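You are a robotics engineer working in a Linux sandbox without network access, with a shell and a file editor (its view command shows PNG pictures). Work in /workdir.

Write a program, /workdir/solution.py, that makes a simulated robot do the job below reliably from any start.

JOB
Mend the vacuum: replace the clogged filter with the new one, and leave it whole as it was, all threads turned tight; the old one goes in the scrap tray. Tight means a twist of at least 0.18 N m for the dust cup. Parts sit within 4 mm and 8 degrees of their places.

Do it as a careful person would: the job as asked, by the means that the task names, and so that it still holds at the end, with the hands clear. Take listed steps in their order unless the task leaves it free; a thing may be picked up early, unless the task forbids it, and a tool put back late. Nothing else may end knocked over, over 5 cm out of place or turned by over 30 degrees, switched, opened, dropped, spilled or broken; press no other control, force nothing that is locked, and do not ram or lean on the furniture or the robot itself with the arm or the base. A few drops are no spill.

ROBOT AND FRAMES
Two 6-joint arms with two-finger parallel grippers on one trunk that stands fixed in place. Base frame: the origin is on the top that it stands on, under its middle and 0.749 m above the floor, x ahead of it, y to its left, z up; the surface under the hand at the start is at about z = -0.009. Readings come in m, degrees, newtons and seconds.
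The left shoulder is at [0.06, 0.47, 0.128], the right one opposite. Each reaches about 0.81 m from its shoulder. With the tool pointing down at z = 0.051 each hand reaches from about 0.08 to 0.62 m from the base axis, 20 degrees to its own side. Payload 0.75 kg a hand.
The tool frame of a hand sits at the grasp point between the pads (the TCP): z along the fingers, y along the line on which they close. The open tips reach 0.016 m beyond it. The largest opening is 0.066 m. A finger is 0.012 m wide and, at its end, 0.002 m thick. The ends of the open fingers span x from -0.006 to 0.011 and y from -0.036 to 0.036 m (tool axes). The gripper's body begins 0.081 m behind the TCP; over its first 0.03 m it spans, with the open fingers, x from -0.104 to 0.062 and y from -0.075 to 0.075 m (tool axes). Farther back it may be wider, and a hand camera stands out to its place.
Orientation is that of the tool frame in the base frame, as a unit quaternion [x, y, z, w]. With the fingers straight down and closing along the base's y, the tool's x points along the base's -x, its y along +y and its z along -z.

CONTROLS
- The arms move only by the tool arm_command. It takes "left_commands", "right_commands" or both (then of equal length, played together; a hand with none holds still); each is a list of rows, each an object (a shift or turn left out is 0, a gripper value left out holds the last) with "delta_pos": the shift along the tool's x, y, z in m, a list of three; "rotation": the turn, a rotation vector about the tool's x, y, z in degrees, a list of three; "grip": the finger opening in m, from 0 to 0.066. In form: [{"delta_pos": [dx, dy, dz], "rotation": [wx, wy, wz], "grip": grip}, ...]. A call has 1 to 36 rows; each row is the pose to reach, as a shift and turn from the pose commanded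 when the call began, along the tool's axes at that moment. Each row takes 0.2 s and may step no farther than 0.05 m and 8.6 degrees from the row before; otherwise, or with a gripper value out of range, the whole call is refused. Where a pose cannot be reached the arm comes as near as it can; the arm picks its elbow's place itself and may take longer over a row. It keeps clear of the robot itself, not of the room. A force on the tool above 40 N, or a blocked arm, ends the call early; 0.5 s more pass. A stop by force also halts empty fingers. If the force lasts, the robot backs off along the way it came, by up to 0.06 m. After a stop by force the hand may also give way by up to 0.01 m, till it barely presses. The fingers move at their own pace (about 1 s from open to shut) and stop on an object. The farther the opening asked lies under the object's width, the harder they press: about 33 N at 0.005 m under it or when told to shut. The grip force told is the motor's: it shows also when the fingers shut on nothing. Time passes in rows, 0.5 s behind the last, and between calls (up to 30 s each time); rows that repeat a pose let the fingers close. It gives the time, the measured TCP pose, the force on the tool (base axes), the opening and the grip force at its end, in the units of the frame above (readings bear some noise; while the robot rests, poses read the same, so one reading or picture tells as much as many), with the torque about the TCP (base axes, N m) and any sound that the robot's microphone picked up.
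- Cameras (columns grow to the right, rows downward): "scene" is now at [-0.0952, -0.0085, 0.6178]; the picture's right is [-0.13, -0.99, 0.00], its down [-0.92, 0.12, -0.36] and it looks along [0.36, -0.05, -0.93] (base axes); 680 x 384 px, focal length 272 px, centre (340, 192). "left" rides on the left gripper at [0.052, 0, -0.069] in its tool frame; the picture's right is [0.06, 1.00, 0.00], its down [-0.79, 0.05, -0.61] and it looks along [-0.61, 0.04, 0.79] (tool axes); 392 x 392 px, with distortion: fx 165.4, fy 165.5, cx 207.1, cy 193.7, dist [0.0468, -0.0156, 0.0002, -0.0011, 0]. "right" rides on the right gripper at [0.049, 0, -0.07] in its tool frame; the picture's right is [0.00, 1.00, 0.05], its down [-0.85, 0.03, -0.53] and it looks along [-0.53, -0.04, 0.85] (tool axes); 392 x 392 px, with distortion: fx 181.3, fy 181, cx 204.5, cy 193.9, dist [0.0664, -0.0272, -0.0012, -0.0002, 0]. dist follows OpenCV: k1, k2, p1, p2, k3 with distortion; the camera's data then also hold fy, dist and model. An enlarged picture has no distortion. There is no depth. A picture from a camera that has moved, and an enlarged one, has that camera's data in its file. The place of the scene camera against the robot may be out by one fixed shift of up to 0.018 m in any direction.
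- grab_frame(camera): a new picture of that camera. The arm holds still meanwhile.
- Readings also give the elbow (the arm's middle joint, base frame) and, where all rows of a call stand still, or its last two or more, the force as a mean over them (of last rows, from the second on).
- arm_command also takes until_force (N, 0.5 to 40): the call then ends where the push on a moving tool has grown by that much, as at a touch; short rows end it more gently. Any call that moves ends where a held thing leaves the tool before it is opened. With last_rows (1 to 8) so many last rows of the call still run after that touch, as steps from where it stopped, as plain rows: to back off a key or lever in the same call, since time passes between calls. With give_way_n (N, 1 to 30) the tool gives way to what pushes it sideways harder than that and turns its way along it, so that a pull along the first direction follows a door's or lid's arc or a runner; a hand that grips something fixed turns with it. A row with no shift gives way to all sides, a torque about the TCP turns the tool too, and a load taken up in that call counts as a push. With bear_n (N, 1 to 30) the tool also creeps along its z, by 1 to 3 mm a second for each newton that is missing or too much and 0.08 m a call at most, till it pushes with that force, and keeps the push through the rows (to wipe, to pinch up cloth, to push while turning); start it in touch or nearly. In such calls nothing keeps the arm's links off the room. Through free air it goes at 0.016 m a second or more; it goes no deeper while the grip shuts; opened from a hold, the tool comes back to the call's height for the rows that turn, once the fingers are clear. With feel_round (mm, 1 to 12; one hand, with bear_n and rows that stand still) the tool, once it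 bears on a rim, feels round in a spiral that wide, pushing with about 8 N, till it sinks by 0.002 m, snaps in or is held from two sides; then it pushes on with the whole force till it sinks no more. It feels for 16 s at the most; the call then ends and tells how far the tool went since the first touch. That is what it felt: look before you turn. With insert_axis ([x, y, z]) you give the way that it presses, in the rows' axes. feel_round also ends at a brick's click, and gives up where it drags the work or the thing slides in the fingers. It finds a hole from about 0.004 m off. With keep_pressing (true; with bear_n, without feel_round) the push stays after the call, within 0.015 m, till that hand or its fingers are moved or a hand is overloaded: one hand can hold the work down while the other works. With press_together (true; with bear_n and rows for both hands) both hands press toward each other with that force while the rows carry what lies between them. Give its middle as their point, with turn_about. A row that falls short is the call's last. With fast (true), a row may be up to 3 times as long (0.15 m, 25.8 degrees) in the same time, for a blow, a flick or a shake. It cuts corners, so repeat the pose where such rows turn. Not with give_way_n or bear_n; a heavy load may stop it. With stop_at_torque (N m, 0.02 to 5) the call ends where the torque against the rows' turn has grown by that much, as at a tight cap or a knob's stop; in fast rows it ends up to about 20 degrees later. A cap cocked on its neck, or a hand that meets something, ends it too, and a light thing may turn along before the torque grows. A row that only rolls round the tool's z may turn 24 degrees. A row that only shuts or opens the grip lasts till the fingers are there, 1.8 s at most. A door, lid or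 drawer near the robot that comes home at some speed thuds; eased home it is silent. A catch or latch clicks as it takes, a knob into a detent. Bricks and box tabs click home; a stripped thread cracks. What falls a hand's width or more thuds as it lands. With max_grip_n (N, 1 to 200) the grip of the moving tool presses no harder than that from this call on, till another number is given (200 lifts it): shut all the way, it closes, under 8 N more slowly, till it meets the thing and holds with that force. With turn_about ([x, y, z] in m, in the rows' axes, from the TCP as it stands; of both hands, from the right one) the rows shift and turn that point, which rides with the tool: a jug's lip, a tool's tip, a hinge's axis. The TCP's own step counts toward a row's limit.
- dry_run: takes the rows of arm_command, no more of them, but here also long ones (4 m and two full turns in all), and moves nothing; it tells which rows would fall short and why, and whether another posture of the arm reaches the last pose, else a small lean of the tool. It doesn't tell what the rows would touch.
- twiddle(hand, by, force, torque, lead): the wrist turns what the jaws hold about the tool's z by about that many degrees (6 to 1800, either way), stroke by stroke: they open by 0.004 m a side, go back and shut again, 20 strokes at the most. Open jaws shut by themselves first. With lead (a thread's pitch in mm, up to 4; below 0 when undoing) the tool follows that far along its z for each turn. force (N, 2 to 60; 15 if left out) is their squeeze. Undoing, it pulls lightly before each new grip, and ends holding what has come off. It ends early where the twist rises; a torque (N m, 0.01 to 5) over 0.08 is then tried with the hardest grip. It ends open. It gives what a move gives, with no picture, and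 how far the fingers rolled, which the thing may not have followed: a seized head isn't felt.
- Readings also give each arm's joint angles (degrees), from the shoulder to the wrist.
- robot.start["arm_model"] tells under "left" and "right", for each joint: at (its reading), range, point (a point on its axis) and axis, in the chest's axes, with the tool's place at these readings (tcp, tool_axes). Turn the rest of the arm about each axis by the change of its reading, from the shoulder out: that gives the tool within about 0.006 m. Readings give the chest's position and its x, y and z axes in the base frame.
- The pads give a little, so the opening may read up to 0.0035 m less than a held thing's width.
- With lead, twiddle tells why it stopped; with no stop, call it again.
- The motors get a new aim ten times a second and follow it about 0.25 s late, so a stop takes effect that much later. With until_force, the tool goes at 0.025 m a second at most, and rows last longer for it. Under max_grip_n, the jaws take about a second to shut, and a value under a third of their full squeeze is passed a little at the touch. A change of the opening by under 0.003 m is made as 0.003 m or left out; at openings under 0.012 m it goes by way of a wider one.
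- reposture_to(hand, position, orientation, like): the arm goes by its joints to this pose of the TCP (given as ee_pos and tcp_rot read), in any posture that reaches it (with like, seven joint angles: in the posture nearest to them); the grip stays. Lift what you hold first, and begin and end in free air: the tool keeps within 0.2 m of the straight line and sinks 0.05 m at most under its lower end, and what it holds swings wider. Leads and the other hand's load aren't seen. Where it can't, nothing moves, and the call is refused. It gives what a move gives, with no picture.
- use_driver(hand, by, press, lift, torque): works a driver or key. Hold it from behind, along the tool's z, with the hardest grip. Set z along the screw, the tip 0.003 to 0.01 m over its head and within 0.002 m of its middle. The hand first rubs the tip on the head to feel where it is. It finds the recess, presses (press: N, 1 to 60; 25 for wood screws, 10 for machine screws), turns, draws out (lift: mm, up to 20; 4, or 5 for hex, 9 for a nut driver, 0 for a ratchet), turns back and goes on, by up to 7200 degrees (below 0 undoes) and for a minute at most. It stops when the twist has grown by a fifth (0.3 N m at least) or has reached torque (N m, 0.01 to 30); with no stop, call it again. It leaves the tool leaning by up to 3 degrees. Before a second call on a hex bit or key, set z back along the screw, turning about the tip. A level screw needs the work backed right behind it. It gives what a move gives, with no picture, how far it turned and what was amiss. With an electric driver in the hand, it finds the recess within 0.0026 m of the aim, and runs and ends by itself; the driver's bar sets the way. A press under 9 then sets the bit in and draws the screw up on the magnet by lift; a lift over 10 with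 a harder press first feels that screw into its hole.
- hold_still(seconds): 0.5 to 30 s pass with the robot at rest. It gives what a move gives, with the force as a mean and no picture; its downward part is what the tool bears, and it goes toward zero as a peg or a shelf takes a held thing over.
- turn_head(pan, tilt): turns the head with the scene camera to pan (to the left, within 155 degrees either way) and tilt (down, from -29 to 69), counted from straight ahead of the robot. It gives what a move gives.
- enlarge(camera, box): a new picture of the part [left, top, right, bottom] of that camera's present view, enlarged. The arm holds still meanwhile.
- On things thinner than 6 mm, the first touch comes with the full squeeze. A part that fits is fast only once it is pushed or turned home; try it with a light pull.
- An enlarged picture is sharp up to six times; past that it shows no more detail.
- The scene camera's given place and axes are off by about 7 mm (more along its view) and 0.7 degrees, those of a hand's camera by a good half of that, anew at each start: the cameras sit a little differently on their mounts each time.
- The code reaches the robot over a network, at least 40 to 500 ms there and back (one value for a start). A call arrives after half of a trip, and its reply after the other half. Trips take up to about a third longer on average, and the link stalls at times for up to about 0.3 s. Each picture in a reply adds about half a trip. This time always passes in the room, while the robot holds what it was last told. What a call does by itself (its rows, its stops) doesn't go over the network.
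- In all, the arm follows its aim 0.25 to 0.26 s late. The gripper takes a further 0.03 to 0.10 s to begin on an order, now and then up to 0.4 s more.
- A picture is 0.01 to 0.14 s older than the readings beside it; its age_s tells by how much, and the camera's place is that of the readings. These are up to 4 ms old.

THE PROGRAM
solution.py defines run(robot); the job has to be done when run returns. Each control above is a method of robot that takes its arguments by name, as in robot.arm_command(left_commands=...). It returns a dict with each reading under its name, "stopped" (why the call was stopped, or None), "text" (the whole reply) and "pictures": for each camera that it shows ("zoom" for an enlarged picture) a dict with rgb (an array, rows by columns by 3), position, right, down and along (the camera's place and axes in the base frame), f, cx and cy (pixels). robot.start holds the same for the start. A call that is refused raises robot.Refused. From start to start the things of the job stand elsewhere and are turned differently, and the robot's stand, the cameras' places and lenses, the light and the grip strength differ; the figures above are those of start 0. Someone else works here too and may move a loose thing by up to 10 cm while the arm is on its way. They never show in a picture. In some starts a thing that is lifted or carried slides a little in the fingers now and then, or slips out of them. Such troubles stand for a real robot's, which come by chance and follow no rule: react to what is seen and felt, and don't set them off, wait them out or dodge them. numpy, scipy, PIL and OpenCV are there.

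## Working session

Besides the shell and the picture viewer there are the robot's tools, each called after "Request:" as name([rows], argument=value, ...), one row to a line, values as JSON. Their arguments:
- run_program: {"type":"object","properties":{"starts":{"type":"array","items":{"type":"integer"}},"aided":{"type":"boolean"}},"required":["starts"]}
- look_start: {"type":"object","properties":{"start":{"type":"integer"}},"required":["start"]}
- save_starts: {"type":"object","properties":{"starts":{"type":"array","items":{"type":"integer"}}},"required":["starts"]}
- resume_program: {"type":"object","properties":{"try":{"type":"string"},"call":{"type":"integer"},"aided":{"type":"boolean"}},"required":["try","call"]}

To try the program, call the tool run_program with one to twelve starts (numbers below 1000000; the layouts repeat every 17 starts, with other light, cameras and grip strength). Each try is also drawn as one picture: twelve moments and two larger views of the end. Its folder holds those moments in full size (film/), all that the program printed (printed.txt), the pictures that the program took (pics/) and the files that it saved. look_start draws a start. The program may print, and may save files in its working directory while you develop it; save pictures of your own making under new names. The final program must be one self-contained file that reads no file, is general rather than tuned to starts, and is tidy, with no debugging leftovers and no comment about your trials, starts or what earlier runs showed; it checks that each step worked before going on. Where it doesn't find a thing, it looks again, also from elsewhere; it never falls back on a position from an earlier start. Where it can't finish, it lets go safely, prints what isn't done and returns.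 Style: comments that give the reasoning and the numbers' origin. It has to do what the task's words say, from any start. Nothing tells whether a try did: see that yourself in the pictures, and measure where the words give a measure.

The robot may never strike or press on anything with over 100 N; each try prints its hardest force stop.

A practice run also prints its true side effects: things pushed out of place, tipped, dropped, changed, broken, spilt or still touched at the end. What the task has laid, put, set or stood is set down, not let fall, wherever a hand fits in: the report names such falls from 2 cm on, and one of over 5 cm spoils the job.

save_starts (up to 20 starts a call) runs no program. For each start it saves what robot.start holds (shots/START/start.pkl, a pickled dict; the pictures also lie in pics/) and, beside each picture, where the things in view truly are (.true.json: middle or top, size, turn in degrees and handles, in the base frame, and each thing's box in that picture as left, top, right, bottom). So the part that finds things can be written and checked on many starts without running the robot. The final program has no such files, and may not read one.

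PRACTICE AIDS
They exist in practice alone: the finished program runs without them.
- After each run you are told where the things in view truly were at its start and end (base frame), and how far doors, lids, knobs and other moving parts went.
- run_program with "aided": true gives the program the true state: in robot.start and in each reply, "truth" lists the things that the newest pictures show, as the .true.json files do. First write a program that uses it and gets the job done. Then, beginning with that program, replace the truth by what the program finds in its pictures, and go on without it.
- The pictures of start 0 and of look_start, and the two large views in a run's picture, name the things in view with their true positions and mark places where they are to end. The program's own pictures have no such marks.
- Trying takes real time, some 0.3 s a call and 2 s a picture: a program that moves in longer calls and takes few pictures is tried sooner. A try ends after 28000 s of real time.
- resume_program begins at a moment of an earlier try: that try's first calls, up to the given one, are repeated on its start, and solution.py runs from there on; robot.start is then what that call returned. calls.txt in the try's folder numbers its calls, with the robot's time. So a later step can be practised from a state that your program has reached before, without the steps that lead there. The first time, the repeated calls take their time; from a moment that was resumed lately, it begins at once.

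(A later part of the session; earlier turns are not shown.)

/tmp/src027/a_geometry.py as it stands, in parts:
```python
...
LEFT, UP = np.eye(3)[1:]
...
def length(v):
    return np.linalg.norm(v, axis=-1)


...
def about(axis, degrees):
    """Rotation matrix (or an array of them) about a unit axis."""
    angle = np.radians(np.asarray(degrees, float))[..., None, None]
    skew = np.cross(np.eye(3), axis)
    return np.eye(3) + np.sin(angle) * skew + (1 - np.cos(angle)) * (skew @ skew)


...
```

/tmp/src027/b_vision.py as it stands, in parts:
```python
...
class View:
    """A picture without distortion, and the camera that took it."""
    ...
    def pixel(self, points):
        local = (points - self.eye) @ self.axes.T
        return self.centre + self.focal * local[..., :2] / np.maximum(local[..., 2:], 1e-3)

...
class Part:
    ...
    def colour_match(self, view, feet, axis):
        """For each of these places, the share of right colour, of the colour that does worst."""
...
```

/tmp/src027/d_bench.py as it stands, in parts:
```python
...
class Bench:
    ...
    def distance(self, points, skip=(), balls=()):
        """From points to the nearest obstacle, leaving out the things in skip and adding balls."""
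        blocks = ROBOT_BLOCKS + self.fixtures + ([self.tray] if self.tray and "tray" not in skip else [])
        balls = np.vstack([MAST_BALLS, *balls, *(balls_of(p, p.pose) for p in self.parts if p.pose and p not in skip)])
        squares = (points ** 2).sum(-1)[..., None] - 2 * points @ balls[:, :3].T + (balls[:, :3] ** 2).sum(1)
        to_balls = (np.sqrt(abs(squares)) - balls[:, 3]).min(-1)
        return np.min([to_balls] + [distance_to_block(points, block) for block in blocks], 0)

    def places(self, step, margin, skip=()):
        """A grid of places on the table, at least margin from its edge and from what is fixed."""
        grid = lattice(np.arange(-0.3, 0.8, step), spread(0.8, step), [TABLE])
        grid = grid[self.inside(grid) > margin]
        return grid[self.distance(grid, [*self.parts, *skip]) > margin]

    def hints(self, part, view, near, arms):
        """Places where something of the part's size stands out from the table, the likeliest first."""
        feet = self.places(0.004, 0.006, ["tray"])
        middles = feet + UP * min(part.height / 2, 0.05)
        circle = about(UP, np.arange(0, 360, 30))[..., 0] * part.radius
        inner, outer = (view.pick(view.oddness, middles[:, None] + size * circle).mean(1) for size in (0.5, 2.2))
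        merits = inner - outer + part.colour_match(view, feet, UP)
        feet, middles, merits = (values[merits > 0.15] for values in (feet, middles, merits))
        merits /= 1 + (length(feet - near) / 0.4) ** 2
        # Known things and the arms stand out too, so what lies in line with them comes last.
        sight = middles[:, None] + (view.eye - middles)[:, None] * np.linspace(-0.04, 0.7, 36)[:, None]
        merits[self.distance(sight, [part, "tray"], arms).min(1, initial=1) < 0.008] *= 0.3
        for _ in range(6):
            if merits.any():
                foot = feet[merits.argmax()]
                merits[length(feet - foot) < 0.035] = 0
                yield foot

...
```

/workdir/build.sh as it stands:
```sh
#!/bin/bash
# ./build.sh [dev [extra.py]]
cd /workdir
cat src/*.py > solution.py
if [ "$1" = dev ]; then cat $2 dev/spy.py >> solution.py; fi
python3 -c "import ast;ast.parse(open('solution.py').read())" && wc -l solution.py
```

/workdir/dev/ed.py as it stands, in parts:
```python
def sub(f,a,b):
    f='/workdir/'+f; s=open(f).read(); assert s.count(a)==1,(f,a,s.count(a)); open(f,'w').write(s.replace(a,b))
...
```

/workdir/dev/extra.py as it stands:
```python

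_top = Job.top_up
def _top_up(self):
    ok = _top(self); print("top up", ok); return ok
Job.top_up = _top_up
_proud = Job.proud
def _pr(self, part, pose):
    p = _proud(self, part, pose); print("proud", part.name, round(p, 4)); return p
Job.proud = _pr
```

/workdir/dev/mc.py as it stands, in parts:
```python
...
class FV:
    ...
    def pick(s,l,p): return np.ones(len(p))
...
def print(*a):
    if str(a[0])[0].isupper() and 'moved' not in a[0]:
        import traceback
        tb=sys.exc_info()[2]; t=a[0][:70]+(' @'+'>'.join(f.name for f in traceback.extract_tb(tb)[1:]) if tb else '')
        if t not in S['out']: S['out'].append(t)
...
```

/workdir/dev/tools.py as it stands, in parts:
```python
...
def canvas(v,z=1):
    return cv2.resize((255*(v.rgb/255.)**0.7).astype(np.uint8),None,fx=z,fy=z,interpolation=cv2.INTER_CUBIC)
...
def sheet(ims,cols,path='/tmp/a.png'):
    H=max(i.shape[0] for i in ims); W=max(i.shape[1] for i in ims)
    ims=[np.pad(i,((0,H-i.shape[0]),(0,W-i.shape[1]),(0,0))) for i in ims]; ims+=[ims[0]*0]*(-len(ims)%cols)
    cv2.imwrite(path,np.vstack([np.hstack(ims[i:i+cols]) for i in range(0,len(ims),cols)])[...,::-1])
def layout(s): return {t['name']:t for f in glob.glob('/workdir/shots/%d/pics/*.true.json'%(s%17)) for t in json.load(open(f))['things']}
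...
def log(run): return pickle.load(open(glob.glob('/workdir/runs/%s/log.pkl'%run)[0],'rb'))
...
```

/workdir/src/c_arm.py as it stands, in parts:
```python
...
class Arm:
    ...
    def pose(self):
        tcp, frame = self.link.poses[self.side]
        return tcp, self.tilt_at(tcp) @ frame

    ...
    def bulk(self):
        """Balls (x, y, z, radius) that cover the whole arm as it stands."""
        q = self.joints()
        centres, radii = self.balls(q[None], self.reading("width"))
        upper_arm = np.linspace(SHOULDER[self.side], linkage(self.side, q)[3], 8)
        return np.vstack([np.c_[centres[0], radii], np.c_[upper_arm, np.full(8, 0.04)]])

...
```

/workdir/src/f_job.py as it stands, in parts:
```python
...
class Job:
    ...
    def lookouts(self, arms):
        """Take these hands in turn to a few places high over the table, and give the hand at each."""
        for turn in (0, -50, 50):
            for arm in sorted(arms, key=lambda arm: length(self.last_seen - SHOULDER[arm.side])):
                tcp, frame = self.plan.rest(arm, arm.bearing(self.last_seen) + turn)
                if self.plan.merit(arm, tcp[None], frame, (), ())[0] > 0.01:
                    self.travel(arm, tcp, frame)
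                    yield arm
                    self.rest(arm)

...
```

View /tmp/a.png

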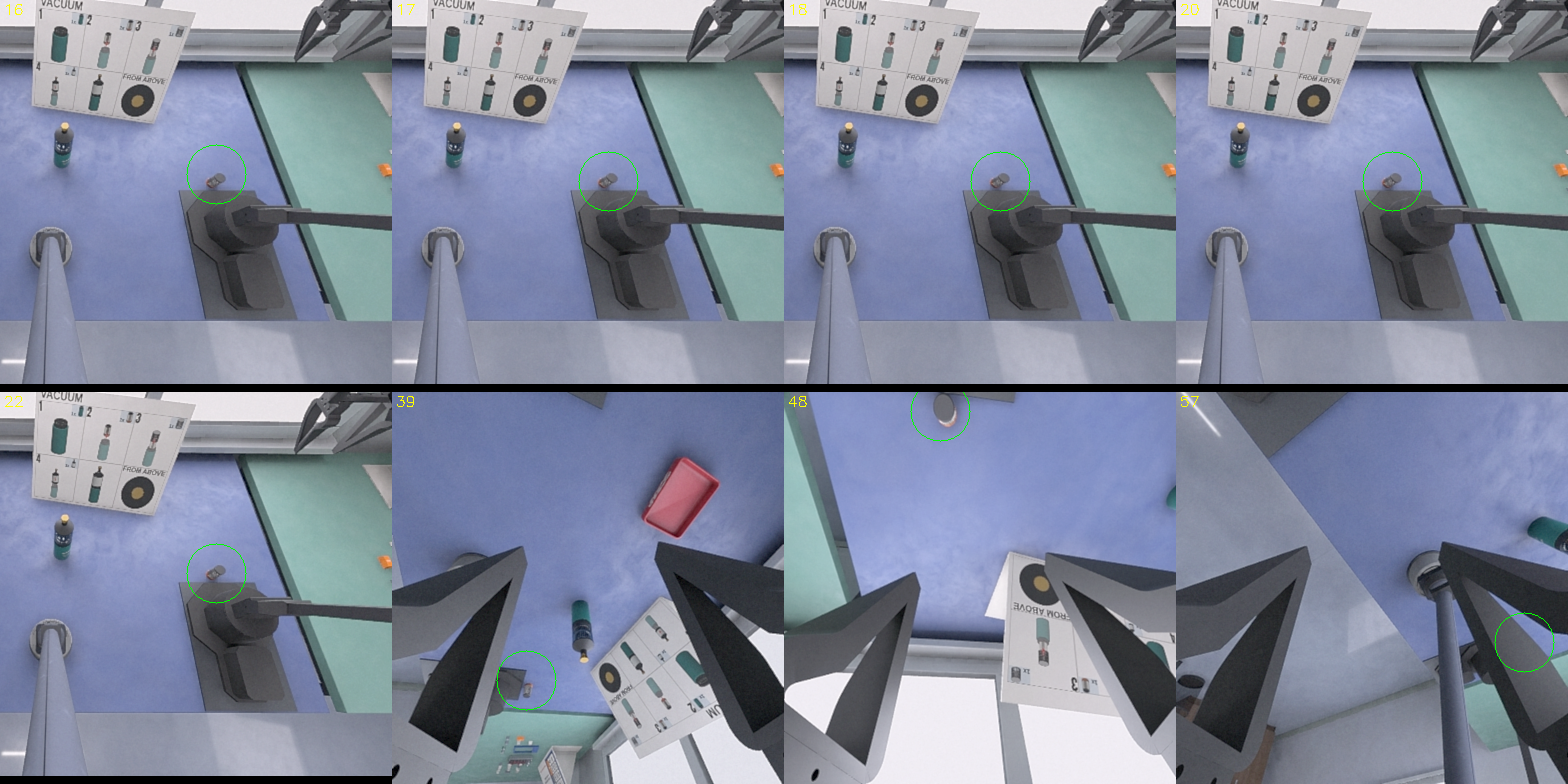

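```bash
cd /workdir; cat > /tmp/q.py <<'E'
exec(open('/workdir/dev/tools.py').read())
import os
C=[]
for d in sorted(glob.glob('/workdir/runs/0[23][0-9]_start*/log.pkl')):
    r=d.split('/')[-2]
    if r[:3]<'023': continue
    L=log(r); T={t['name']:t for t in L[1]['rep'].get('truth') or []} if 'rep' in L[1] else {}
    sn=[e for e in L if e['kind']=='snap'][1]
    vs=[e for e in L if e['kind']=='view' and e['n']<=sn['n'] and e['where'].endswith('find>search>overview')]
    e=vs[-1]; t=layout(int(r.split('start')[1])).get('new filter') or e['truth'].get('new filter')
    if t: C.append((r,sn['job'],e['pic'],e['eye'],e['axes'],np.array(t['centre'])))
pickle.dump(C,open('/tmp/hint.pkl','wb')); print(len(C))
E
python3 /tmp/q.py; cat > /tmp/q2.py <<'E'
exec(open('/workdir/dev/tools.py').read())
for r,job,pic,eye,axes,t in pickle.load(open('/tmp/hint.pkl','rb')):
    j=pickle.loads(job); self=j.bench; part=j.new; part.pose=None; view=View(pic,eye,axes); near=j.vacuum.pose.foot; arms=[a.bulk() for a in j.arms]
    feet = self.places(0.004, 0.006, ["tray"])
    middles = feet + UP * min(part.height / 2, 0.05)
    circle = about(UP, np.arange(0, 360, 30))[..., 0] * part.radius
    inner, outer = (view.pick(view.oddness, middles[:, None] + size * circle).mean(1) for size in (0.5, 2.2))
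    col=part.colour_match(view, feet, UP); merits = inner - outer + col
    k=merits>.15; feet,middles,merits,inner,outer,col=(x[k] for x in (feet,middles,merits,inner,outer,col))
    merits /= 1 + (length(feet - near) / 0.4) ** 2
    sight = middles[:, None] + (view.eye - middles)[:, None] * np.linspace(-0.04, 0.7, 36)[:, None]
    dist=self.distance(sight, [part, "tray"], arms).min(1, initial=1); merits[dist<.008]*=.3
    d=length((feet-t)[:,:2]); rank=None; M=[]
    for n in range(60):
        if not merits.any(): break
        b=merits.argmax(); M.append(merits[b])
        if d[b]<.025 and rank is None: rank=n; info='in %.2f out %.2f col %.2f dist %.3f merit %.2f off %.3f'%(inner[b],outer[b],col[b],dist[b],merits[b],d[b])
        merits[length(feet-feet[b])<.035]=0
    if rank!=0 or int(r.split('start')[1])%17==9: print(r,int(r.split('start')[1])%17,'rank',rank,'of',len(M),info if rank is not None else '',np.round(M[:7],2))
E
python3 /tmp/q2.py
```

```text
70
023_start18 1 rank 2 of 60 in 0.94 out 0.19 col 0.00 dist 0.079 merit 0.67 off 0.001 [0.83 0.71 0.67 0.58 0.54 0.52 0.51]
023_start26 9 rank 2 of 60 in 0.94 out 0.32 col 0.80 dist 0.028 merit 0.64 off 0.007 [0.9  0.66 0.64 0.62 0.47 0.38 0.35]
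023_start28 11 rank 8 of 60 in 0.74 out 0.35 col 0.00 dist 0.111 merit 0.32 off 0.013 [0.92 0.85 0.58 0.55 0.52 0.49 0.39]
023_start31 14 rank 1 of 60 in 0.80 out 0.58 col 0.40 dist 0.034 merit 0.60 off 0.007 [0.72 0.6  0.49 0.49 0.41 0.37 0.3 ]
023_start35 1 rank 2 of 60 in 0.93 out 0.16 col 0.00 dist 0.082 merit 0.69 off 0.004 [0.82 0.8  0.69 0.58 0.52 0.42 0.41]
024_start40 6 rank 4 of 60 in 0.79 out 0.26 col 0.00 dist 0.083 merit 0.40 off 0.011 [0.61 0.53 0.5  0.46 0.4  0.37 0.36]
024_start42 8 rank 2 of 60 in 0.87 out 0.17 col 0.00 dist 0.086 merit 0.38 off 0.003 [0.57 0.51 0.38 0.36 0.36 0.35 0.33]
024_start43 9 rank 3 of 60 in 0.91 out 0.28 col 0.80 dist 0.028 merit 0.65 off 0.007 [0.9  0.76 0.69 0.65 0.64 0.58 0.5 ]
024_start44 10 rank 49 of 60 in 0.97 out 0.52 col 0.00 dist -0.008 merit 0.12 off 0.024 [0.51 0.51 0.35 0.35 0.33 0.32 0.32]
024_start46 12 rank 3 of 60 in 0.90 out 0.17 col 0.00 dist 0.065 merit 0.69 off 0.007 [0.9  0.83 0.74 0.69 0.62 0.56 0.41]
024_start48 14 rank 11 of 60 in 0.94 out 0.65 col 0.00 dist 0.038 merit 0.28 off 0.004 [0.61 0.48 0.46 0.4  0.35 0.34 0.34]
024_start49 15 rank 3 of 60 in 0.95 out 0.24 col 0.00 dist 0.124 merit 0.51 off 0.005 [1.12 0.98 0.77 0.51 0.49 0.46 0.45]
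024_start52 1 rank 2 of 60 in 0.96 out 0.20 col 0.00 dist 0.085 merit 0.68 off 0.001 [0.83 0.81 0.68 0.55 0.48 0.47 0.47]
025_start42 8 rank 2 of 60 in 0.87 out 0.17 col 0.00 dist 0.086 merit 0.38 off 0.003 [0.57 0.51 0.38 0.36 0.36 0.35 0.33]
025_start46 12 rank 3 of 60 in 0.90 out 0.18 col 0.00 dist 0.065 merit 0.67 off 0.007 [0.91 0.82 0.74 0.67 0.66 0.5  0.41]
025_start59 8 rank 2 of 60 in 0.89 out 0.14 col 0.00 dist 0.082 merit 0.40 off 0.012 [0.48 0.48 0.4  0.37 0.36 0.34 0.31]
025_start63 12 rank 2 of 60 in 0.92 out 0.17 col 0.00 dist 0.067 merit 0.70 off 0.007 [0.83 0.71 0.7  0.59 0.58 0.51 0.42]
025_start66 15 rank 2 of 60 in 0.88 out 0.23 col 0.40 dist 0.126 merit 0.75 off 0.007 [1.12 0.97 0.75 0.67 0.57 0.5  0.44]
025_start67 16 rank 4 of 60 in 0.92 out 0.20 col 0.00 dist 0.121 merit 0.59 off 0.020 [0.95 0.84 0.82 0.6  0.59 0.48 0.43]
026_start73 5 rank 1 of 60 in 0.91 out 0.27 col 0.20 dist 0.150 merit 0.67 off 0.010 [0.73 0.67 0.58 0.56 0.54 0.51 0.46]
026_start74 6 rank 3 of 60 in 0.76 out 0.20 col 0.00 dist 0.085 merit 0.41 off 0.013 [0.62 0.48 0.45 0.41 0.39 0.37 0.36]
026_start76 8 rank 1 of 60 in 0.87 out 0.17 col 0.00 dist 0.069 merit 0.38 off 0.006 [0.51 0.38 0.32 0.29 0.28 0.28 0.27]
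026_start77 9 rank 1 of 60 in 0.94 out 0.30 col 0.60 dist 0.028 merit 0.57 off 0.007 [0.62 0.57 0.45 0.31 0.3  0.3  0.3 ]
026_start78 10 rank None of 60  [0.62 0.54 0.36 0.36 0.35 0.34 0.32]
026_start82 14 rank 14 of 60 in 0.92 out 0.68 col 0.00 dist 0.029 merit 0.24 off 0.004 [0.73 0.49 0.45 0.45 0.43 0.34 0.34]
028_start214 10 rank 54 of 60 in 0.96 out 0.57 col 0.00 dist -0.008 merit 0.11 off 0.019 [0.65 0.53 0.45 0.42 0.38 0.36 0.34]
033_start100 15 rank 2 of 60 in 0.94 out 0.24 col 0.40 dist 0.125 merit 0.79 off 0.007 [1.11 0.95 0.79 0.64 0.57 0.46 0.45]
033_start101 16 rank 4 of 60 in 0.90 out 0.15 col 0.00 dist 0.114 merit 0.62 off 0.022 [1.02 0.95 0.87 0.73 0.62 0.48 0.46]
033_start214 10 rank 54 of 60 in 0.96 out 0.58 col 0.00 dist -0.008 merit 0.11 off 0.019 [0.63 0.54 0.45 0.44 0.38 0.35 0.34]
033_start42 8 rank 3 of 60 in 0.87 out 0.20 col 0.00 dist 0.087 merit 0.36 off 0.003 [0.58 0.51 0.36 0.36 0.34 0.33 0.33]
033_start86 1 rank 1 of 60 in 0.90 out 0.18 col 0.00 dist 0.085 merit 0.64 off 0.019 [0.77 0.64 0.54 0.47 0.46 0.44 0.38]
033_start96 11 rank 8 of 60 in 0.81 out 0.40 col 0.00 dist 0.112 merit 0.35 off 0.013 [0.87 0.86 0.6  0.56 0.53 0.52 0.4 ]
033_start97 12 rank 3 of 60 in 0.82 out 0.16 col 0.00 dist 0.063 merit 0.62 off 0.007 [0.98 0.79 0.69 0.62 0.57 0.43 0.38]
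036_start106 4 rank 1 of 60 in 0.92 out 0.25 col 0.00 dist 0.080 merit 0.55 off 0.020 [0.61 0.55 0.51 0.51 0.41 0.33 0.3 ]
036_start107 5 rank 2 of 60 in 0.92 out 0.17 col 0.00 dist 0.141 merit 0.60 off 0.018 [0.72 0.72 0.6  0.58 0.56 0.4  0.4 ]
036_start108 6 rank 1 of 60 in 0.95 out 0.29 col 0.00 dist 0.089 merit 0.50 off 0.008 [0.57 0.5  0.48 0.48 0.37 0.36 0.35]
036_start110 8 rank 2 of 60 in 0.90 out 0.17 col 0.00 dist 0.081 merit 0.39 off 0.006 [0.52 0.43 0.39 0.36 0.36 0.36 0.35]
036_start111 9 rank 6 of 60 in 0.89 out 0.25 col 0.00 dist 0.014 merit 0.31 off 0.023 [0.79 0.72 0.55 0.54 0.49 0.41 0.31]
036_start112 10 rank 58 of 60 in 0.97 out 0.53 col 0.00 dist -0.006 merit 0.12 off 0.019 [0.63 0.57 0.49 0.38 0.38 0.36 0.35]
036_start117 15 rank 3 of 60 in 0.98 out 0.29 col 0.00 dist 0.121 merit 0.49 off 0.005 [0.75 0.66 0.55 0.49 0.48 0.44 0.4 ]
```

```bash
cd /workdir; cat > /tmp/q3.py <<'E'
exec(open('/workdir/dev/tools.py').read())
ims=[]
for r,job,pic,eye,axes,t in pickle.load(open('/tmp/hint.pkl','rb')):
    if r not in ('036_start111','033_start96','026_start82','033_start101'): continue
    j=pickle.loads(job); j.new.pose=None; v=View(pic,eye,axes); im=canvas(v,1.15)
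    for n,f in enumerate(j.bench.hints(j.new,v,j.vacuum.pose.foot,[a.bulk() for a in j.arms])):
        p=(v.pixel(f+UP*.02)*1.15).astype(int).tolist(); cv2.circle(im,p,8,(0,255,0),1); cv2.putText(im,str(n),(p[0]+8,p[1]),0,.45,(255,255,0))
    ims.append(im)
sheet(ims,2)
E
python3 /tmp/q3.py; for r in runs/036_*; do echo -n "$r "; grep "top_up>twist" $r/trace.txt | sed -E 's/.* T([-0-9.]+) .*/\1/' | tr '\n' ' '; grep -c -i crack $r/trace.txt; done
```

```text
runs/036_start105 0.29 0.33 0.39 0.34 0.36 0.38 0.36 0
runs/036_start106 0.38 0.41 0.4 0.42 0
runs/036_start107 0.31 0.35 0.36 0.38 0.34 0.37 0.41 0
runs/036_start108 0.28 0.39 0.39 0.41 0.43 0
runs/036_start110 0.36 0.44 0
runs/036_start111 0
runs/036_start112 0.24 0.28 0.31 0.36 0.39 0.35 0.36 0.37 0.47 0
runs/036_start115 0.37 0.37 0.37 0.44 0
runs/036_start117 0.37 0.31 0.42 0.43 0
```

View /tmp/a.png

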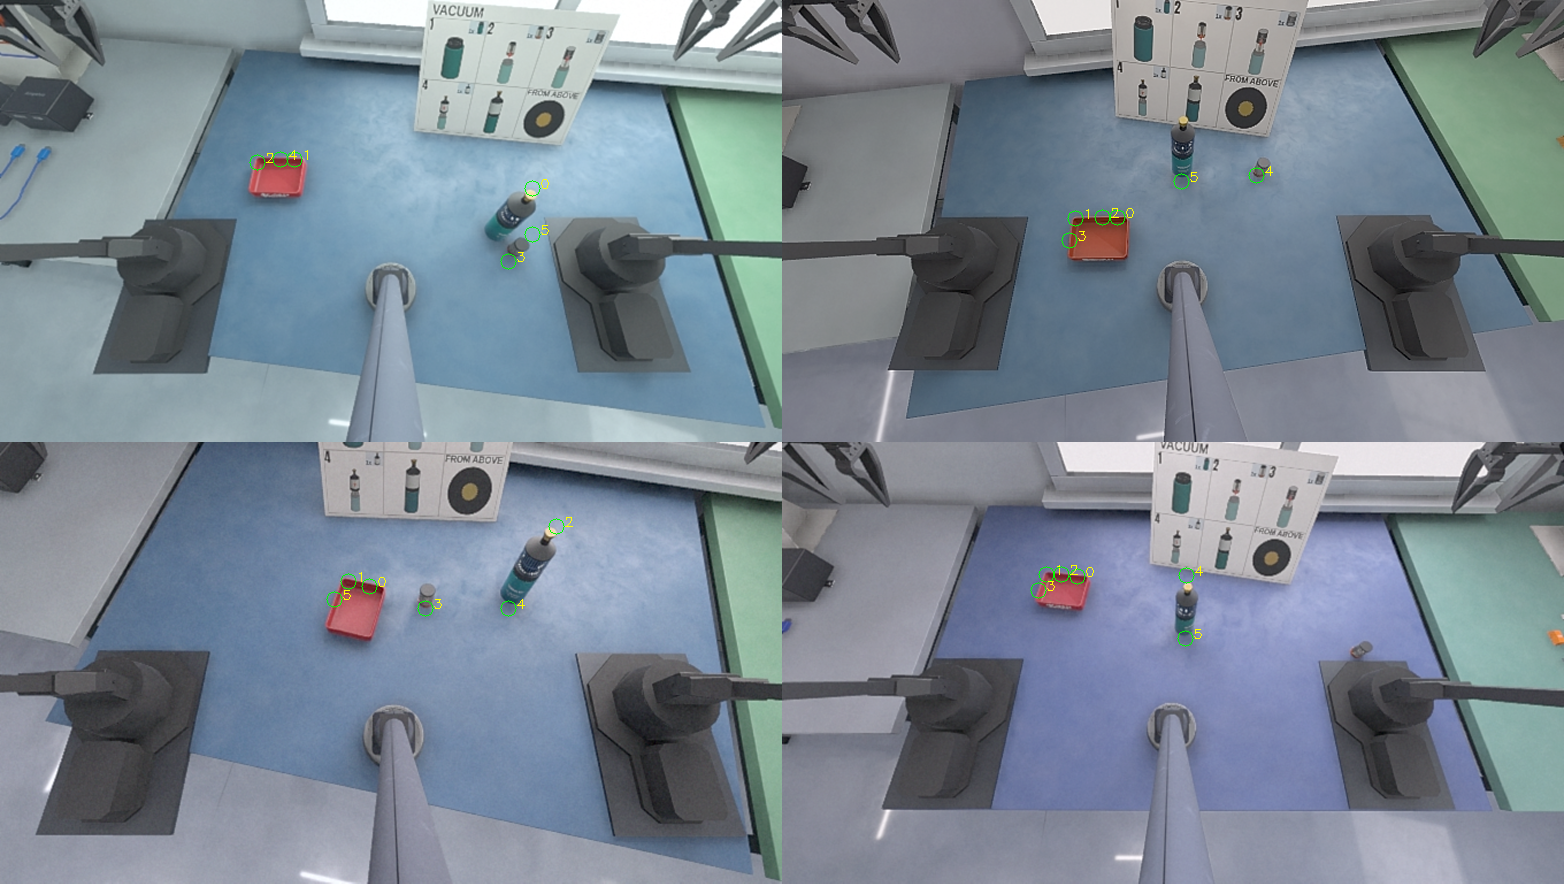

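```bash
cd /workdir; cat > /tmp/e.py <<'E'
exec(open('/workdir/dev/ed.py').read())
D,J='src/d_bench.py','src/f_job.py'
sub(D,'''        for _ in range(6):
            if merits.any():''','''        for _ in range(24):  # the tray's rim alone can give eight hints, and a filter is only ten pixels wide
            if merits.any():''')
sub(J,'''        """Take these hands in turn to a few places high over the table, and give the hand at each."""
        for turn in (0, -50, 50):
''','''        """Take these hands in turn to a few places high over the table (others on a retry). Gives the hand at each."""
        for turn in np.array([0, -50, 50]) + self.plan.dice.uniform(-40, 40) * self.plan.retrying:
''')
E
python3 /tmp/e.py; awk 'length>120{print FILENAME":"FNR": "length}' src/*.py; ./build.sh dev dev/extra.py
```

```text
1952 solution.py
```

Request:
run_program(starts=[111,129], aided=true)

```text
start 111: the program ran to its end; ended at 763 s after 458 calls; force stops 0; side effects: none; picture: runs/037_start111/film.png
truly, at the start (base frame, m): vacuum body middle [0.259, -0.031, 0.039], turned -55.0 degrees; new filter middle [0.19, -0.461, 0.017], turned 54.0 degrees; steel filter cage middle [0.259, -0.031, 0.102], turned -55.0 degrees; dust cup middle [0.259, -0.031, 0.118], turned -55.0 degrees; clogged filter middle [0.259, -0.031, 0.096], turned -55.0 degrees; scrap tray inside top [0.359, 0.288, 0.0], turned -96.0 degrees; vacuum leaflet middle [0.517, -0.146, 0.121], turned -100.0 degrees; scrap tray middle [0.359, 0.288, 0.009], turned -96.0 degrees
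truly, at the end (base frame, m): vacuum body middle [0.255, -0.033, 0.039], turned -52.0 degrees; new filter middle [0.255, -0.033, 0.096], turned 160.0 degrees; steel filter cage middle [0.255, -0.033, 0.102], turned -47.0 degrees; dust cup middle [0.255, -0.033, 0.118], turned -88.0 degrees; clogged filter middle [0.358, 0.28, 0.021], turned -103.0 degrees; scrap tray inside top [0.359, 0.288, 0.0], turned -96.0 degrees; scrap tray middle [0.359, 0.288, 0.009], turned -96.0 degrees

start 129: the program ran to its end; ended at 893 s after 474 calls; force stops 0; side effects: none; picture: runs/037_start129/film.png
truly, at the start (base frame, m): vacuum body middle [0.321, -0.26, 0.043], turned -95.0 degrees; new filter middle [0.407, -0.326, 0.019], turned -140.0 degrees; steel filter cage middle [0.321, -0.26, 0.114], turned -95.0 degrees; dust cup middle [0.321, -0.26, 0.132], turned -95.0 degrees; clogged filter middle [0.321, -0.26, 0.107], turned -95.0 degrees; scrap tray inside top [0.134, 0.255, -0.001], turned -90.0 degrees; vacuum leaflet middle [0.498, -0.051, 0.123], turned -79.0 degrees; scrap tray middle [0.134, 0.255, 0.009], turned -90.0 degrees
truly, at the end (base frame, m): vacuum body middle [0.32, -0.259, 0.043], turned -96.0 degrees; new filter middle [0.32, -0.26, 0.107], turned -18.0 degrees; steel filter cage middle [0.319, -0.26, 0.114], turned -74.0 degrees; dust cup middle [0.32, -0.259, 0.132], turned -78.0 degrees; clogged filter middle [0.13, 0.252, 0.023], turned -105.0 degrees; scrap tray inside top [0.134, 0.255, -0.001], turned -90.0 degrees; scrap tray middle [0.134, 0.255, 0.009], turned -90.0 degrees
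[389 719s] Trouble: the clogged filter is not where it was.
```

```bash
cd /workdir; ./build.sh; wc solution.py; grep -n "spy\|open(\|pickle\|truth" solution.py; python -c "import solution; print('ok')"; cat solution.py | head -400
```

```text
1857 solution.py
 1857 11595 94711 solution.py
ok
"""Replace the clogged filter of a hand vacuum with a two-armed robot.

One hand (the holder) grips the vacuum's body from the side. The other (the
worker) comes from above: it unscrews the dust cup, lifts out the cage and the
clogged filter, fits the new filter, the cage and the cup, and screws the cup
tight. The old filter is then stood in the scrap tray. A vacuum that had to be
moved so that both hands reach it is put back where it stood.

All parts are solids of revolution, so they are located by fitting their
outlines to the edges in a picture. The arms are soft and their readings are
some millimetres and degrees off, so every grasp and every insertion is aimed
with that hand's own camera from close by.

Units are metres and degrees, in the base frame, unless a comment says otherwise.
"""
from collections import namedtuple
from functools import cached_property

import cv2
import numpy as np
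from scipy.spatial.transform import Rotation


class Trouble(Exception):
    """A step did not work."""


# ---------------------------------------------------------------- geometry

LEFT, UP = np.eye(3)[1:]
FINGERS_DOWN = np.diag([-1.0, 1.0, -1.0])

# The arm's dimensions, taken from the joint axes in robot.start["arm_model"].
SHOULDER = {"left": np.array([0.06, 0.47, 0.128]), "right": np.array([0.06, -0.47, 0.128])}
UPPER_ARM, FOREARM, HAND = 0.30585, 0.3, 0.19975
ELBOW_CRANK = 11.228
JOINT_SIGNS = {"left": np.array([-1, 1, 1, -1, 1, -1]), "right": np.ones(6)}

# Where a part is: the middle of its lower end, and the direction to its top.
Pose = namedtuple("Pose", "foot axis")


def length(v):
    return np.linalg.norm(v, axis=-1)


def unit(v):
    return v / np.maximum(length(v), 1e-12)[..., None]


def angle_between(a, b):
    return np.degrees(np.arctan2(length(np.cross(a, b)), a @ b))


def about(axis, degrees):
    """Rotation matrix (or an array of them) about a unit axis."""
    angle = np.radians(np.asarray(degrees, float))[..., None, None]
    skew = np.cross(np.eye(3), axis)
    return np.eye(3) + np.sin(angle) * skew + (1 - np.cos(angle)) * (skew @ skew)


def rotation_vector(frame):
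    return np.degrees(Rotation.from_matrix(frame).as_rotvec())


def swing(a, b):
    """The smallest rotation that takes direction a to direction b."""
    return about(unit(np.cross(a, b)), angle_between(a, b))


def heading(v):
    return np.degrees(np.arctan2(v[..., 1], v[..., 0]))


def tool_frame(yaw, lean=0.0):
    """Fingers down and closing across the heading yaw, then leant to point along it."""
    return about(UP, yaw) @ about(LEFT, -np.asarray(lean)) @ FINGERS_DOWN


def linkage(side, q):
    """TCP, tool frame, wrist and elbow for joint angles q (or an array of them)."""
    q = np.moveaxis(q, -1, 0)
    waist = about(UP, q[0])
    elbow = SHOULDER[side] + UPPER_ARM * (waist @ about(LEFT, q[1] + ELBOW_CRANK))[..., 2]
    forearm = waist @ about(LEFT, q[1] + q[2])
    wrist = elbow + FOREARM * forearm[..., 2]
    frame = forearm @ about(UP, q[3]) @ about(LEFT, q[4]) @ about(UP, q[5])
    return wrist + HAND * frame[..., 2], frame, wrist, elbow


def joint_angles(side, tcp, frame):
    """The inverse of linkage, with the elbow up and the forearm rolled by under 90 degrees."""
    wrist = tcp - HAND * frame[..., 2] - SHOULDER[side]
    span = np.clip(length(wrist), 0.02, UPPER_ARM + FOREARM - 1e-4)
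    waist = heading(wrist)
    slope = np.degrees(np.arctan2(length(wrist[..., :2]), wrist[..., 2]))

    def corner(near, far):
        return np.degrees(np.arccos((near ** 2 + span ** 2 - far ** 2) / (2 * near * span)))

    shoulder = slope - corner(UPPER_ARM, FOREARM) - ELBOW_CRANK
    forearm = slope + corner(FOREARM, UPPER_ARM)
    rest = about(LEFT, -forearm) @ about(UP, -waist) @ frame
    roll = heading(rest[..., 2] * np.where(rest[..., :1, 2] < 0, -1, 1))
    rest = about(UP, -roll) @ rest
    pitch = np.degrees(np.arctan2(rest[..., 0, 2], rest[..., 2, 2]))
    twist = np.degrees(np.arctan2(rest[..., 1, 0], rest[..., 1, 1]))
    return np.stack([waist, shoulder, forearm - shoulder, roll, pitch, twist], -1)


# ---------------------------------------------------------------- the parts

class Shape:
    """A solid of revolution, in millimetres at its nominal size, z up from its foot.

    profile: (radius, z) along its outside.  rings: (radius, z) of circles that
    show as edges.  walls: (radius, from z, to z) of cylinders whose silhouette
    shows.  paint: (colour, radius, z) of circles on its surface.  contrast: how
    well its edges show, compared with those of a matt thing.
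    """

    def __init__(self, profile, rings, walls, paint, contrast=1.0):
        self.profile, self.rings, self.walls, self.paint, self.contrast = profile, rings, walls, paint, contrast
        self.radius, self.height = np.max(profile, axis=0)

    def radius_at(self, z):
        radii, heights = np.transpose(self.profile)
        return np.interp(z, heights, radii, -np.inf, -np.inf)

    def under(self, top, z, loose=False):
        """This shape with another one seated at height z. A loose one may sit off centre, so it only hides."""
        heights = np.arange(0, z + top.height + 0.1, 0.5)
        profile = np.c_[np.maximum(self.radius_at(heights), top.radius_at(heights - z)), heights]
        if loose:
            return Shape(profile, self.rings, self.walls, self.paint)
        return Shape(profile, self.rings + [(r, h + z) for r, h in top.rings],
                     self.walls + [(r, a + z, b + z) for r, a, b in top.walls],
                     self.paint + [(colour, r, h + z) for colour, r, h in top.paint])


# Fitted to hand camera pictures from many sides. One scale factor for all of them is found at run time.
BODY = Shape(profile=[(25, 0), (25.8, 1), (25.8, 79), (25, 80), (21.8, 80.1), (21.8, 92)],
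             rings=[(25.7, 0.7), (25.5, 80), (21.8, 80.1), (21.8, 91.9), (16.2, 91.9)],
             walls=[(25.8, 4, 77)],
             paint=[("teal", 25.8, 50), ("teal", 25.8, 65)])
CUP = Shape(profile=[(25.3, 0), (25.3, 60), (25.8, 60.3), (25.8, 64), (7.4, 78), (7.4, 91), (9, 92), (9, 102)],
            rings=[(25.55, 0), (25.2, 14.7), (25.8, 60.3), (25.7, 64.1), (7.8, 77.9), (9.3, 101.3)],
            walls=[(25.7, 1, 14), (25.5, 16, 60), (7.5, 80, 88)],
            paint=[("grey", 17, 70.8), ("yellow", 3, 99)])
CAGE = Shape(profile=[(19.1, 0), (19.1, 40), (15, 42), (5, 43)],
             rings=[(18.95, 0), (19.1, 18.7), (19.1, 21.7), (19.1, 39.3)],
             walls=[(19, 2, 38)],
             paint=[("grey", 8, 42)],
             contrast=0.85)
FILTER = Shape(profile=[(16, 0), (16, 8), (15.4, 8.5), (15.4, 43.4), (13.9, 45)],
               rings=[(16, 0), (15.5, 41), (15.5, 43.4), (13.9, 45)],
               walls=[(16, 1, 8), (15.4, 12, 40)],
               paint=[("orange", 16, 4), ("grey", 6, 42)])
VACUUM = BODY.under(CUP, 80)


# ---------------------------------------------------------------- seeing

# A fitted pose, and the share of the outline that lies on edges of the picture.
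# Shadows and dull edges leave a right fit with a support of about 0.6 to 0.9. So the limits
# for believing a fit lie between 0.45 and 0.7: the less is known beforehand, the higher.
Fit = namedtuple("Fit", "pose support")


class View:
    """A picture without distortion, and the camera that took it."""

    def __init__(self, picture, eye, axes):
        self.rgb = np.asarray(picture["rgb"], np.float32)
        self.eye, self.axes = eye, axes
        self.focal = picture["f"]
        self.centre = np.array([picture["cx"], picture["cy"]]) - 0.5
        self.size = np.array(self.rgb.shape[1::-1])
        # The square root evens out the grain and brings out edges between dark things.
        self.tones = cv2.GaussianBlur(16 * np.sqrt(self.rgb + 8), (0, 0), 1.0)

    def pixel(self, points):
        local = (points - self.eye) @ self.axes.T
        return self.centre + self.focal * local[..., :2] / np.maximum(local[..., 2:], 1e-3)

    def on_level(self, pixels, z):
        """Where the rays through these pixels meet the level z."""
        rays = (pixels - self.centre) / self.focal @ self.axes[:2] + self.axes[2]
        return self.eye + rays * (z - self.eye[2]) / np.minimum(rays[..., 2:], -1e-3)

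    def shows(self, pixels):
        return ((pixels > 3) & (pixels < self.size - 4)).all(-1)

    def pick(self, layer, points):
        """A layer's values where these points show, and 0 outside the picture."""
        pixels = self.pixel(points)
        column, row = np.moveaxis(np.clip(np.rint(pixels), 0, self.size - 1).astype(int), -1, 0)
        return layer[row, column] * self.shows(pixels)

    def box(self, points, radius):
        """The square of the picture that holds balls round these points, for enlarging."""
        pixels = self.pixel(points)
        margins = self.focal * radius / np.maximum((points - self.eye) @ self.axes[2], 0.03)[:, None]
        low, high = (pixels - margins).min(0), (pixels + margins).max(0)
        half = min((high - low).max() / 2, self.size.min() / 2 - 1)
        middle = np.clip((low + high) / 2, half, self.size - 1 - half)
        return [int(edge) + int(2 * half) * far for far in (0, 1) for edge in middle - half]

    @cached_property
    def colours(self):
        """A mask for each colour, by hue and saturation. The limits are wide because light and colour cast vary."""
        hsv = cv2.cvtColor(cv2.GaussianBlur(self.rgb / 255, (0, 0), 0.8), cv2.COLOR_RGB2HSV)
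        hue, saturation, value = np.moveaxis(hsv, 2, 0)
        masks = {name: (abs((hue - middle + 180) % 360 - 180) < width) & (saturation > least) & (value > 0.07)
                 for name, middle, width, least in (("teal", 183, 27, 0.4), ("yellow", 45, 27, 0.2),
                                                    ("orange", 20, 28, 0.3), ("red", 0, 32, 0.33))}
        return masks | {"grey": saturation < 0.35}

    @cached_property
    def oddness(self):
        """How much each pixel differs from its wider surroundings (0..1)."""
        surroundings = cv2.medianBlur(np.minimum(self.tones, 255).astype(np.uint8), 61)
        power = length(self.tones - surroundings) ** 2
        return power / (power + 20 ** 2)

    @cached_property
    def grain(self):
        """Edge directions as complex numbers: twice the angle, and a size that levels off at 1."""
        dx, dy = (cv2.Sobel(self.tones, -1, *order) / 8 for order in ((1, 0), (0, 1)))
        power = (dx * dx + dy * dy).sum(2) + 6
        parts = np.dstack([(dx * dx - dy * dy).sum(2) / power, 2 * (dx * dy).sum(2) / power])
        return cv2.GaussianBlur(parts, (0, 0), 2) @ np.array([1, 1j], np.complex64)

    def trace(self, points, tangents):
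        """Pixels of points on a curve, and the curve's normals in the picture."""
        pixels = self.pixel(points)
        along = unit(self.pixel(points + 1e-4 * tangents) - pixels)
        return pixels, along[..., ::-1] * [-1, 1]

    def nearest_edges(self, pixels, normals, reach):
        """For each pixel, how far along its normal the likeliest edge lies, and a weight 0..1."""
        steps = np.arange(-reach - 2, reach + 3)
        lines = pixels[:, None] + normals[:, None] * steps[:, None]
        sideways = (normals[:, ::-1] * [1, -1])[:, None]
        tones = np.mean([sample(self.tones, lines + shift * sideways) for shift in (-3, -1.5, 0, 1.5, 3)], 0)
        slope = length(tones[:, 2:] - tones[:, :-2]) / 2
        before, here, after, steps = slope[:, :-2], slope[:, 1:-1], slope[:, 2:], steps[2:-2]
        peak = (here >= before) & (here >= after)
        merit = peak * here / (here + 4) * np.exp(-(steps / reach) ** 2)
        best = np.arange(len(pixels)), merit.argmax(1)
        before, here, after = before[best], here[best], after[best]
        fraction = np.clip(0.5 * (before - after) / np.minimum(before - 2 * here + after, -1e-6), -0.5, 0.5)
        return steps[best[1]] + fraction, peak[best] * here ** 2 / (here ** 2 + 4) * self.shows(pixels)


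def camera_of(picture):
    """The given place of a picture's camera, and its axes (as rows) made square."""
    u, _, vt = np.linalg.svd(np.array([picture["right"], picture["down"], picture["along"]], float))
    return np.array(picture["position"], float), u @ vt


def sample(image, pixels):
    """The image's values at a 2-D array of pixels."""
    return cv2.remap(image, pixels.astype(np.float32), None, cv2.INTER_LINEAR, borderMode=cv2.BORDER_REPLICATE)


def blobs(mask, least):
    """The pixels of each patch in a mask, the largest patch first."""
    _, labels, stats, _ = cv2.connectedComponentsWithStats(mask.astype(np.uint8))
    order = 1 + np.argsort(-stats[1:, cv2.CC_STAT_AREA])
    return [np.argwhere(labels == i)[:, ::-1].astype(float) for i in order if stats[i, cv2.CC_STAT_AREA] >= least]


def lattice(*ticks):
    return np.stack(np.meshgrid(*ticks, indexing="ij"), -1).reshape(-1, len(ticks))


def spread(reach, step):
    """Even steps to both sides of 0."""
    count = int(np.ceil(reach / step))
    return np.arange(-count, count + 1) * step


def edge_match(view, points, tangents, shifts):
    """For each shift of a curve, how well it runs along the picture's edges (-1..1)."""
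    normals = view.trace(points, tangents)[1] @ [1, -1j]
    return (view.pick(view.grain, points + shifts[:, None]) * normals ** 2).real.mean(1)


def robust_step(slopes, gaps, weights, reach, stiffness, rest):
    """Least squares for slopes @ step = gaps that ignores outliers and is drawn toward rest.

    Neighbouring samples of an edge share their errors, so ten count as one.
    """
    step = np.zeros(len(rest))
    noise = max(0.5, reach / 4)
    for slack in (2, 2, 1, 1, 1, 1):
        trust = weights / (1 + ((gaps - slopes @ step) / (slack * noise)) ** 2) ** 2 / (10 * noise ** 2)
        step = np.linalg.solve(slopes.T @ (slopes * trust[:, None]) + np.diag(stiffness),
                               slopes.T @ (trust * gaps) + stiffness * rest)
    return step, np.mean(weights * (abs(gaps - slopes @ step) < 1.2))


def straight_edges(segments, spacing):
    """Points and tangents along straight segments, short of their corners."""
    points, tangents = [], []
    for a, b in np.asarray(segments, float):
        count = int(length(b - a) / spacing)
        points += list(np.linspace(a, b, count + 2)[1:-1])
        tangents += [unit(b - a)] * count
    return np.array(points), np.array(tangents)


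def true_camera(sights, reach, skew):
    """Correct a camera's given place and axes by known edges of the robot itself.

    sights: (view, points, tangents) for each picture, all from the same place.
    The camera may be off by reach and by skew degrees. Gives eye, axes and support.
    """
    view, points, _ = sights[0]
    eye, axes = view.eye, view.axes

    def seen_as(points, error):
        return eye + Rotation.from_rotvec(error[3:]).apply(points - eye - error[:3])

    step = 3 * np.median((points - eye) @ axes[2]) / view.focal
    shifts = lattice(spread(reach, step), spread(reach, step), spread(reach * 0.6, 2 * step)) @ axes
    match = sum(edge_match(v, p, t, -shifts) for v, p, t in sights)
    error = np.r_[shifts[match.argmax()], 0, 0, 0]
    stiffness = np.repeat([reach, np.radians(skew)], 3) ** -2
    for window in (10, 7, 5, 4, 3, 3):
        slopes, edges = [], []
        for view, points, tangents in sights:
            pixels, normals = view.trace(seen_as(points, error), tangents)
            edges.append(view.nearest_edges(pixels, normals, window))
            nudged = [view.pixel(seen_as(points, error + 1e-5 * e)) for e in np.eye(6)]
            slopes.append(((nudged - pixels) * normals).sum(-1) / 1e-5)
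        change, support = robust_step(np.hstack(slopes).T, *np.hstack(edges), window, stiffness, -error)
        error = error + change
    return eye + error[:3], axes @ Rotation.from_rotvec(error[3:]).as_matrix(), support


class Part:
    """A shape at its true size, with the means to find it in a picture.

    grasp_mm: how far above its foot it is gripped.  seat_mm: how far above the body's foot its own sits.
    """

    def __init__(self, name, shape, grasp_mm, seat_mm=0):
        self.name, self.shape, self.grasp_mm, self.seat_mm = name, shape, grasp_mm, seat_mm
        self.scale = 1.0
        self.pose = None  # on the table; None while it is held, built in or lost

    @property
    def mm(self):
        return self.scale * 1e-3

    @property
    def radius(self):
        return self.shape.radius * self.mm

    @property
    def height(self):
        return self.shape.height * self.mm

    def ends(self, pose):
        return np.array([pose.foot, pose.foot + pose.axis * self.height])

    def bottom(self, pose):
        return pose.foot[2] - self.radius * length(pose.axis[:2])

    def top(self, pose):
        return pose.foot[2] + self.height

    def grasp_point(self, pose):
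        return pose.foot + pose.axis * self.grasp_mm * self.mm

    def hides(self, pose, eye, points, swell=-0.3):
        """Which points lie behind this part, swollen by so many millimetres."""
        steps = np.geomspace(1.5, 250, 70)[:, None]
        rays = ((points - pose.foot) / self.mm)[:, None] + unit(eye - points)[:, None] * steps
        z = rays @ pose.axis
        return (length(rays - z[..., None] * pose.axis) < self.shape.radius_at(z) + swell).any(1)

    def curve(self, pose, eye, marks):
        """Points and tangents of marks: rows of radius, z, angle from the eye's side, silhouette side."""
        radius, z, angle, edge = marks.T[..., None]
        toward = np.cross(np.cross(pose.axis, eye - pose.foot), pose.axis)
        grazing = np.arccos(np.minimum(radius * self.mm / (length(toward)[..., None] + 1e-9), 1))
        angle = angle + edge * grazing
        near, across = unit(toward), np.cross(pose.axis, unit(toward))
        points = pose.foot + self.mm * (z * pose.axis + radius * (np.cos(angle) * near + np.sin(angle) * across))
        return points, np.where(edge != 0, edge * pose.axis, np.cos(angle) * across - np.sin(angle) * near)

    def outline(self, view, pose, screens=(), count=300):
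        """Marks, evenly spaced in the picture, on the edges that neither the part nor the screens hide.

        A screen is a thing that can tell what it hides, with its pose.
        """
        marks = [(r, z, angle, 0) for r, z in self.shape.rings
```

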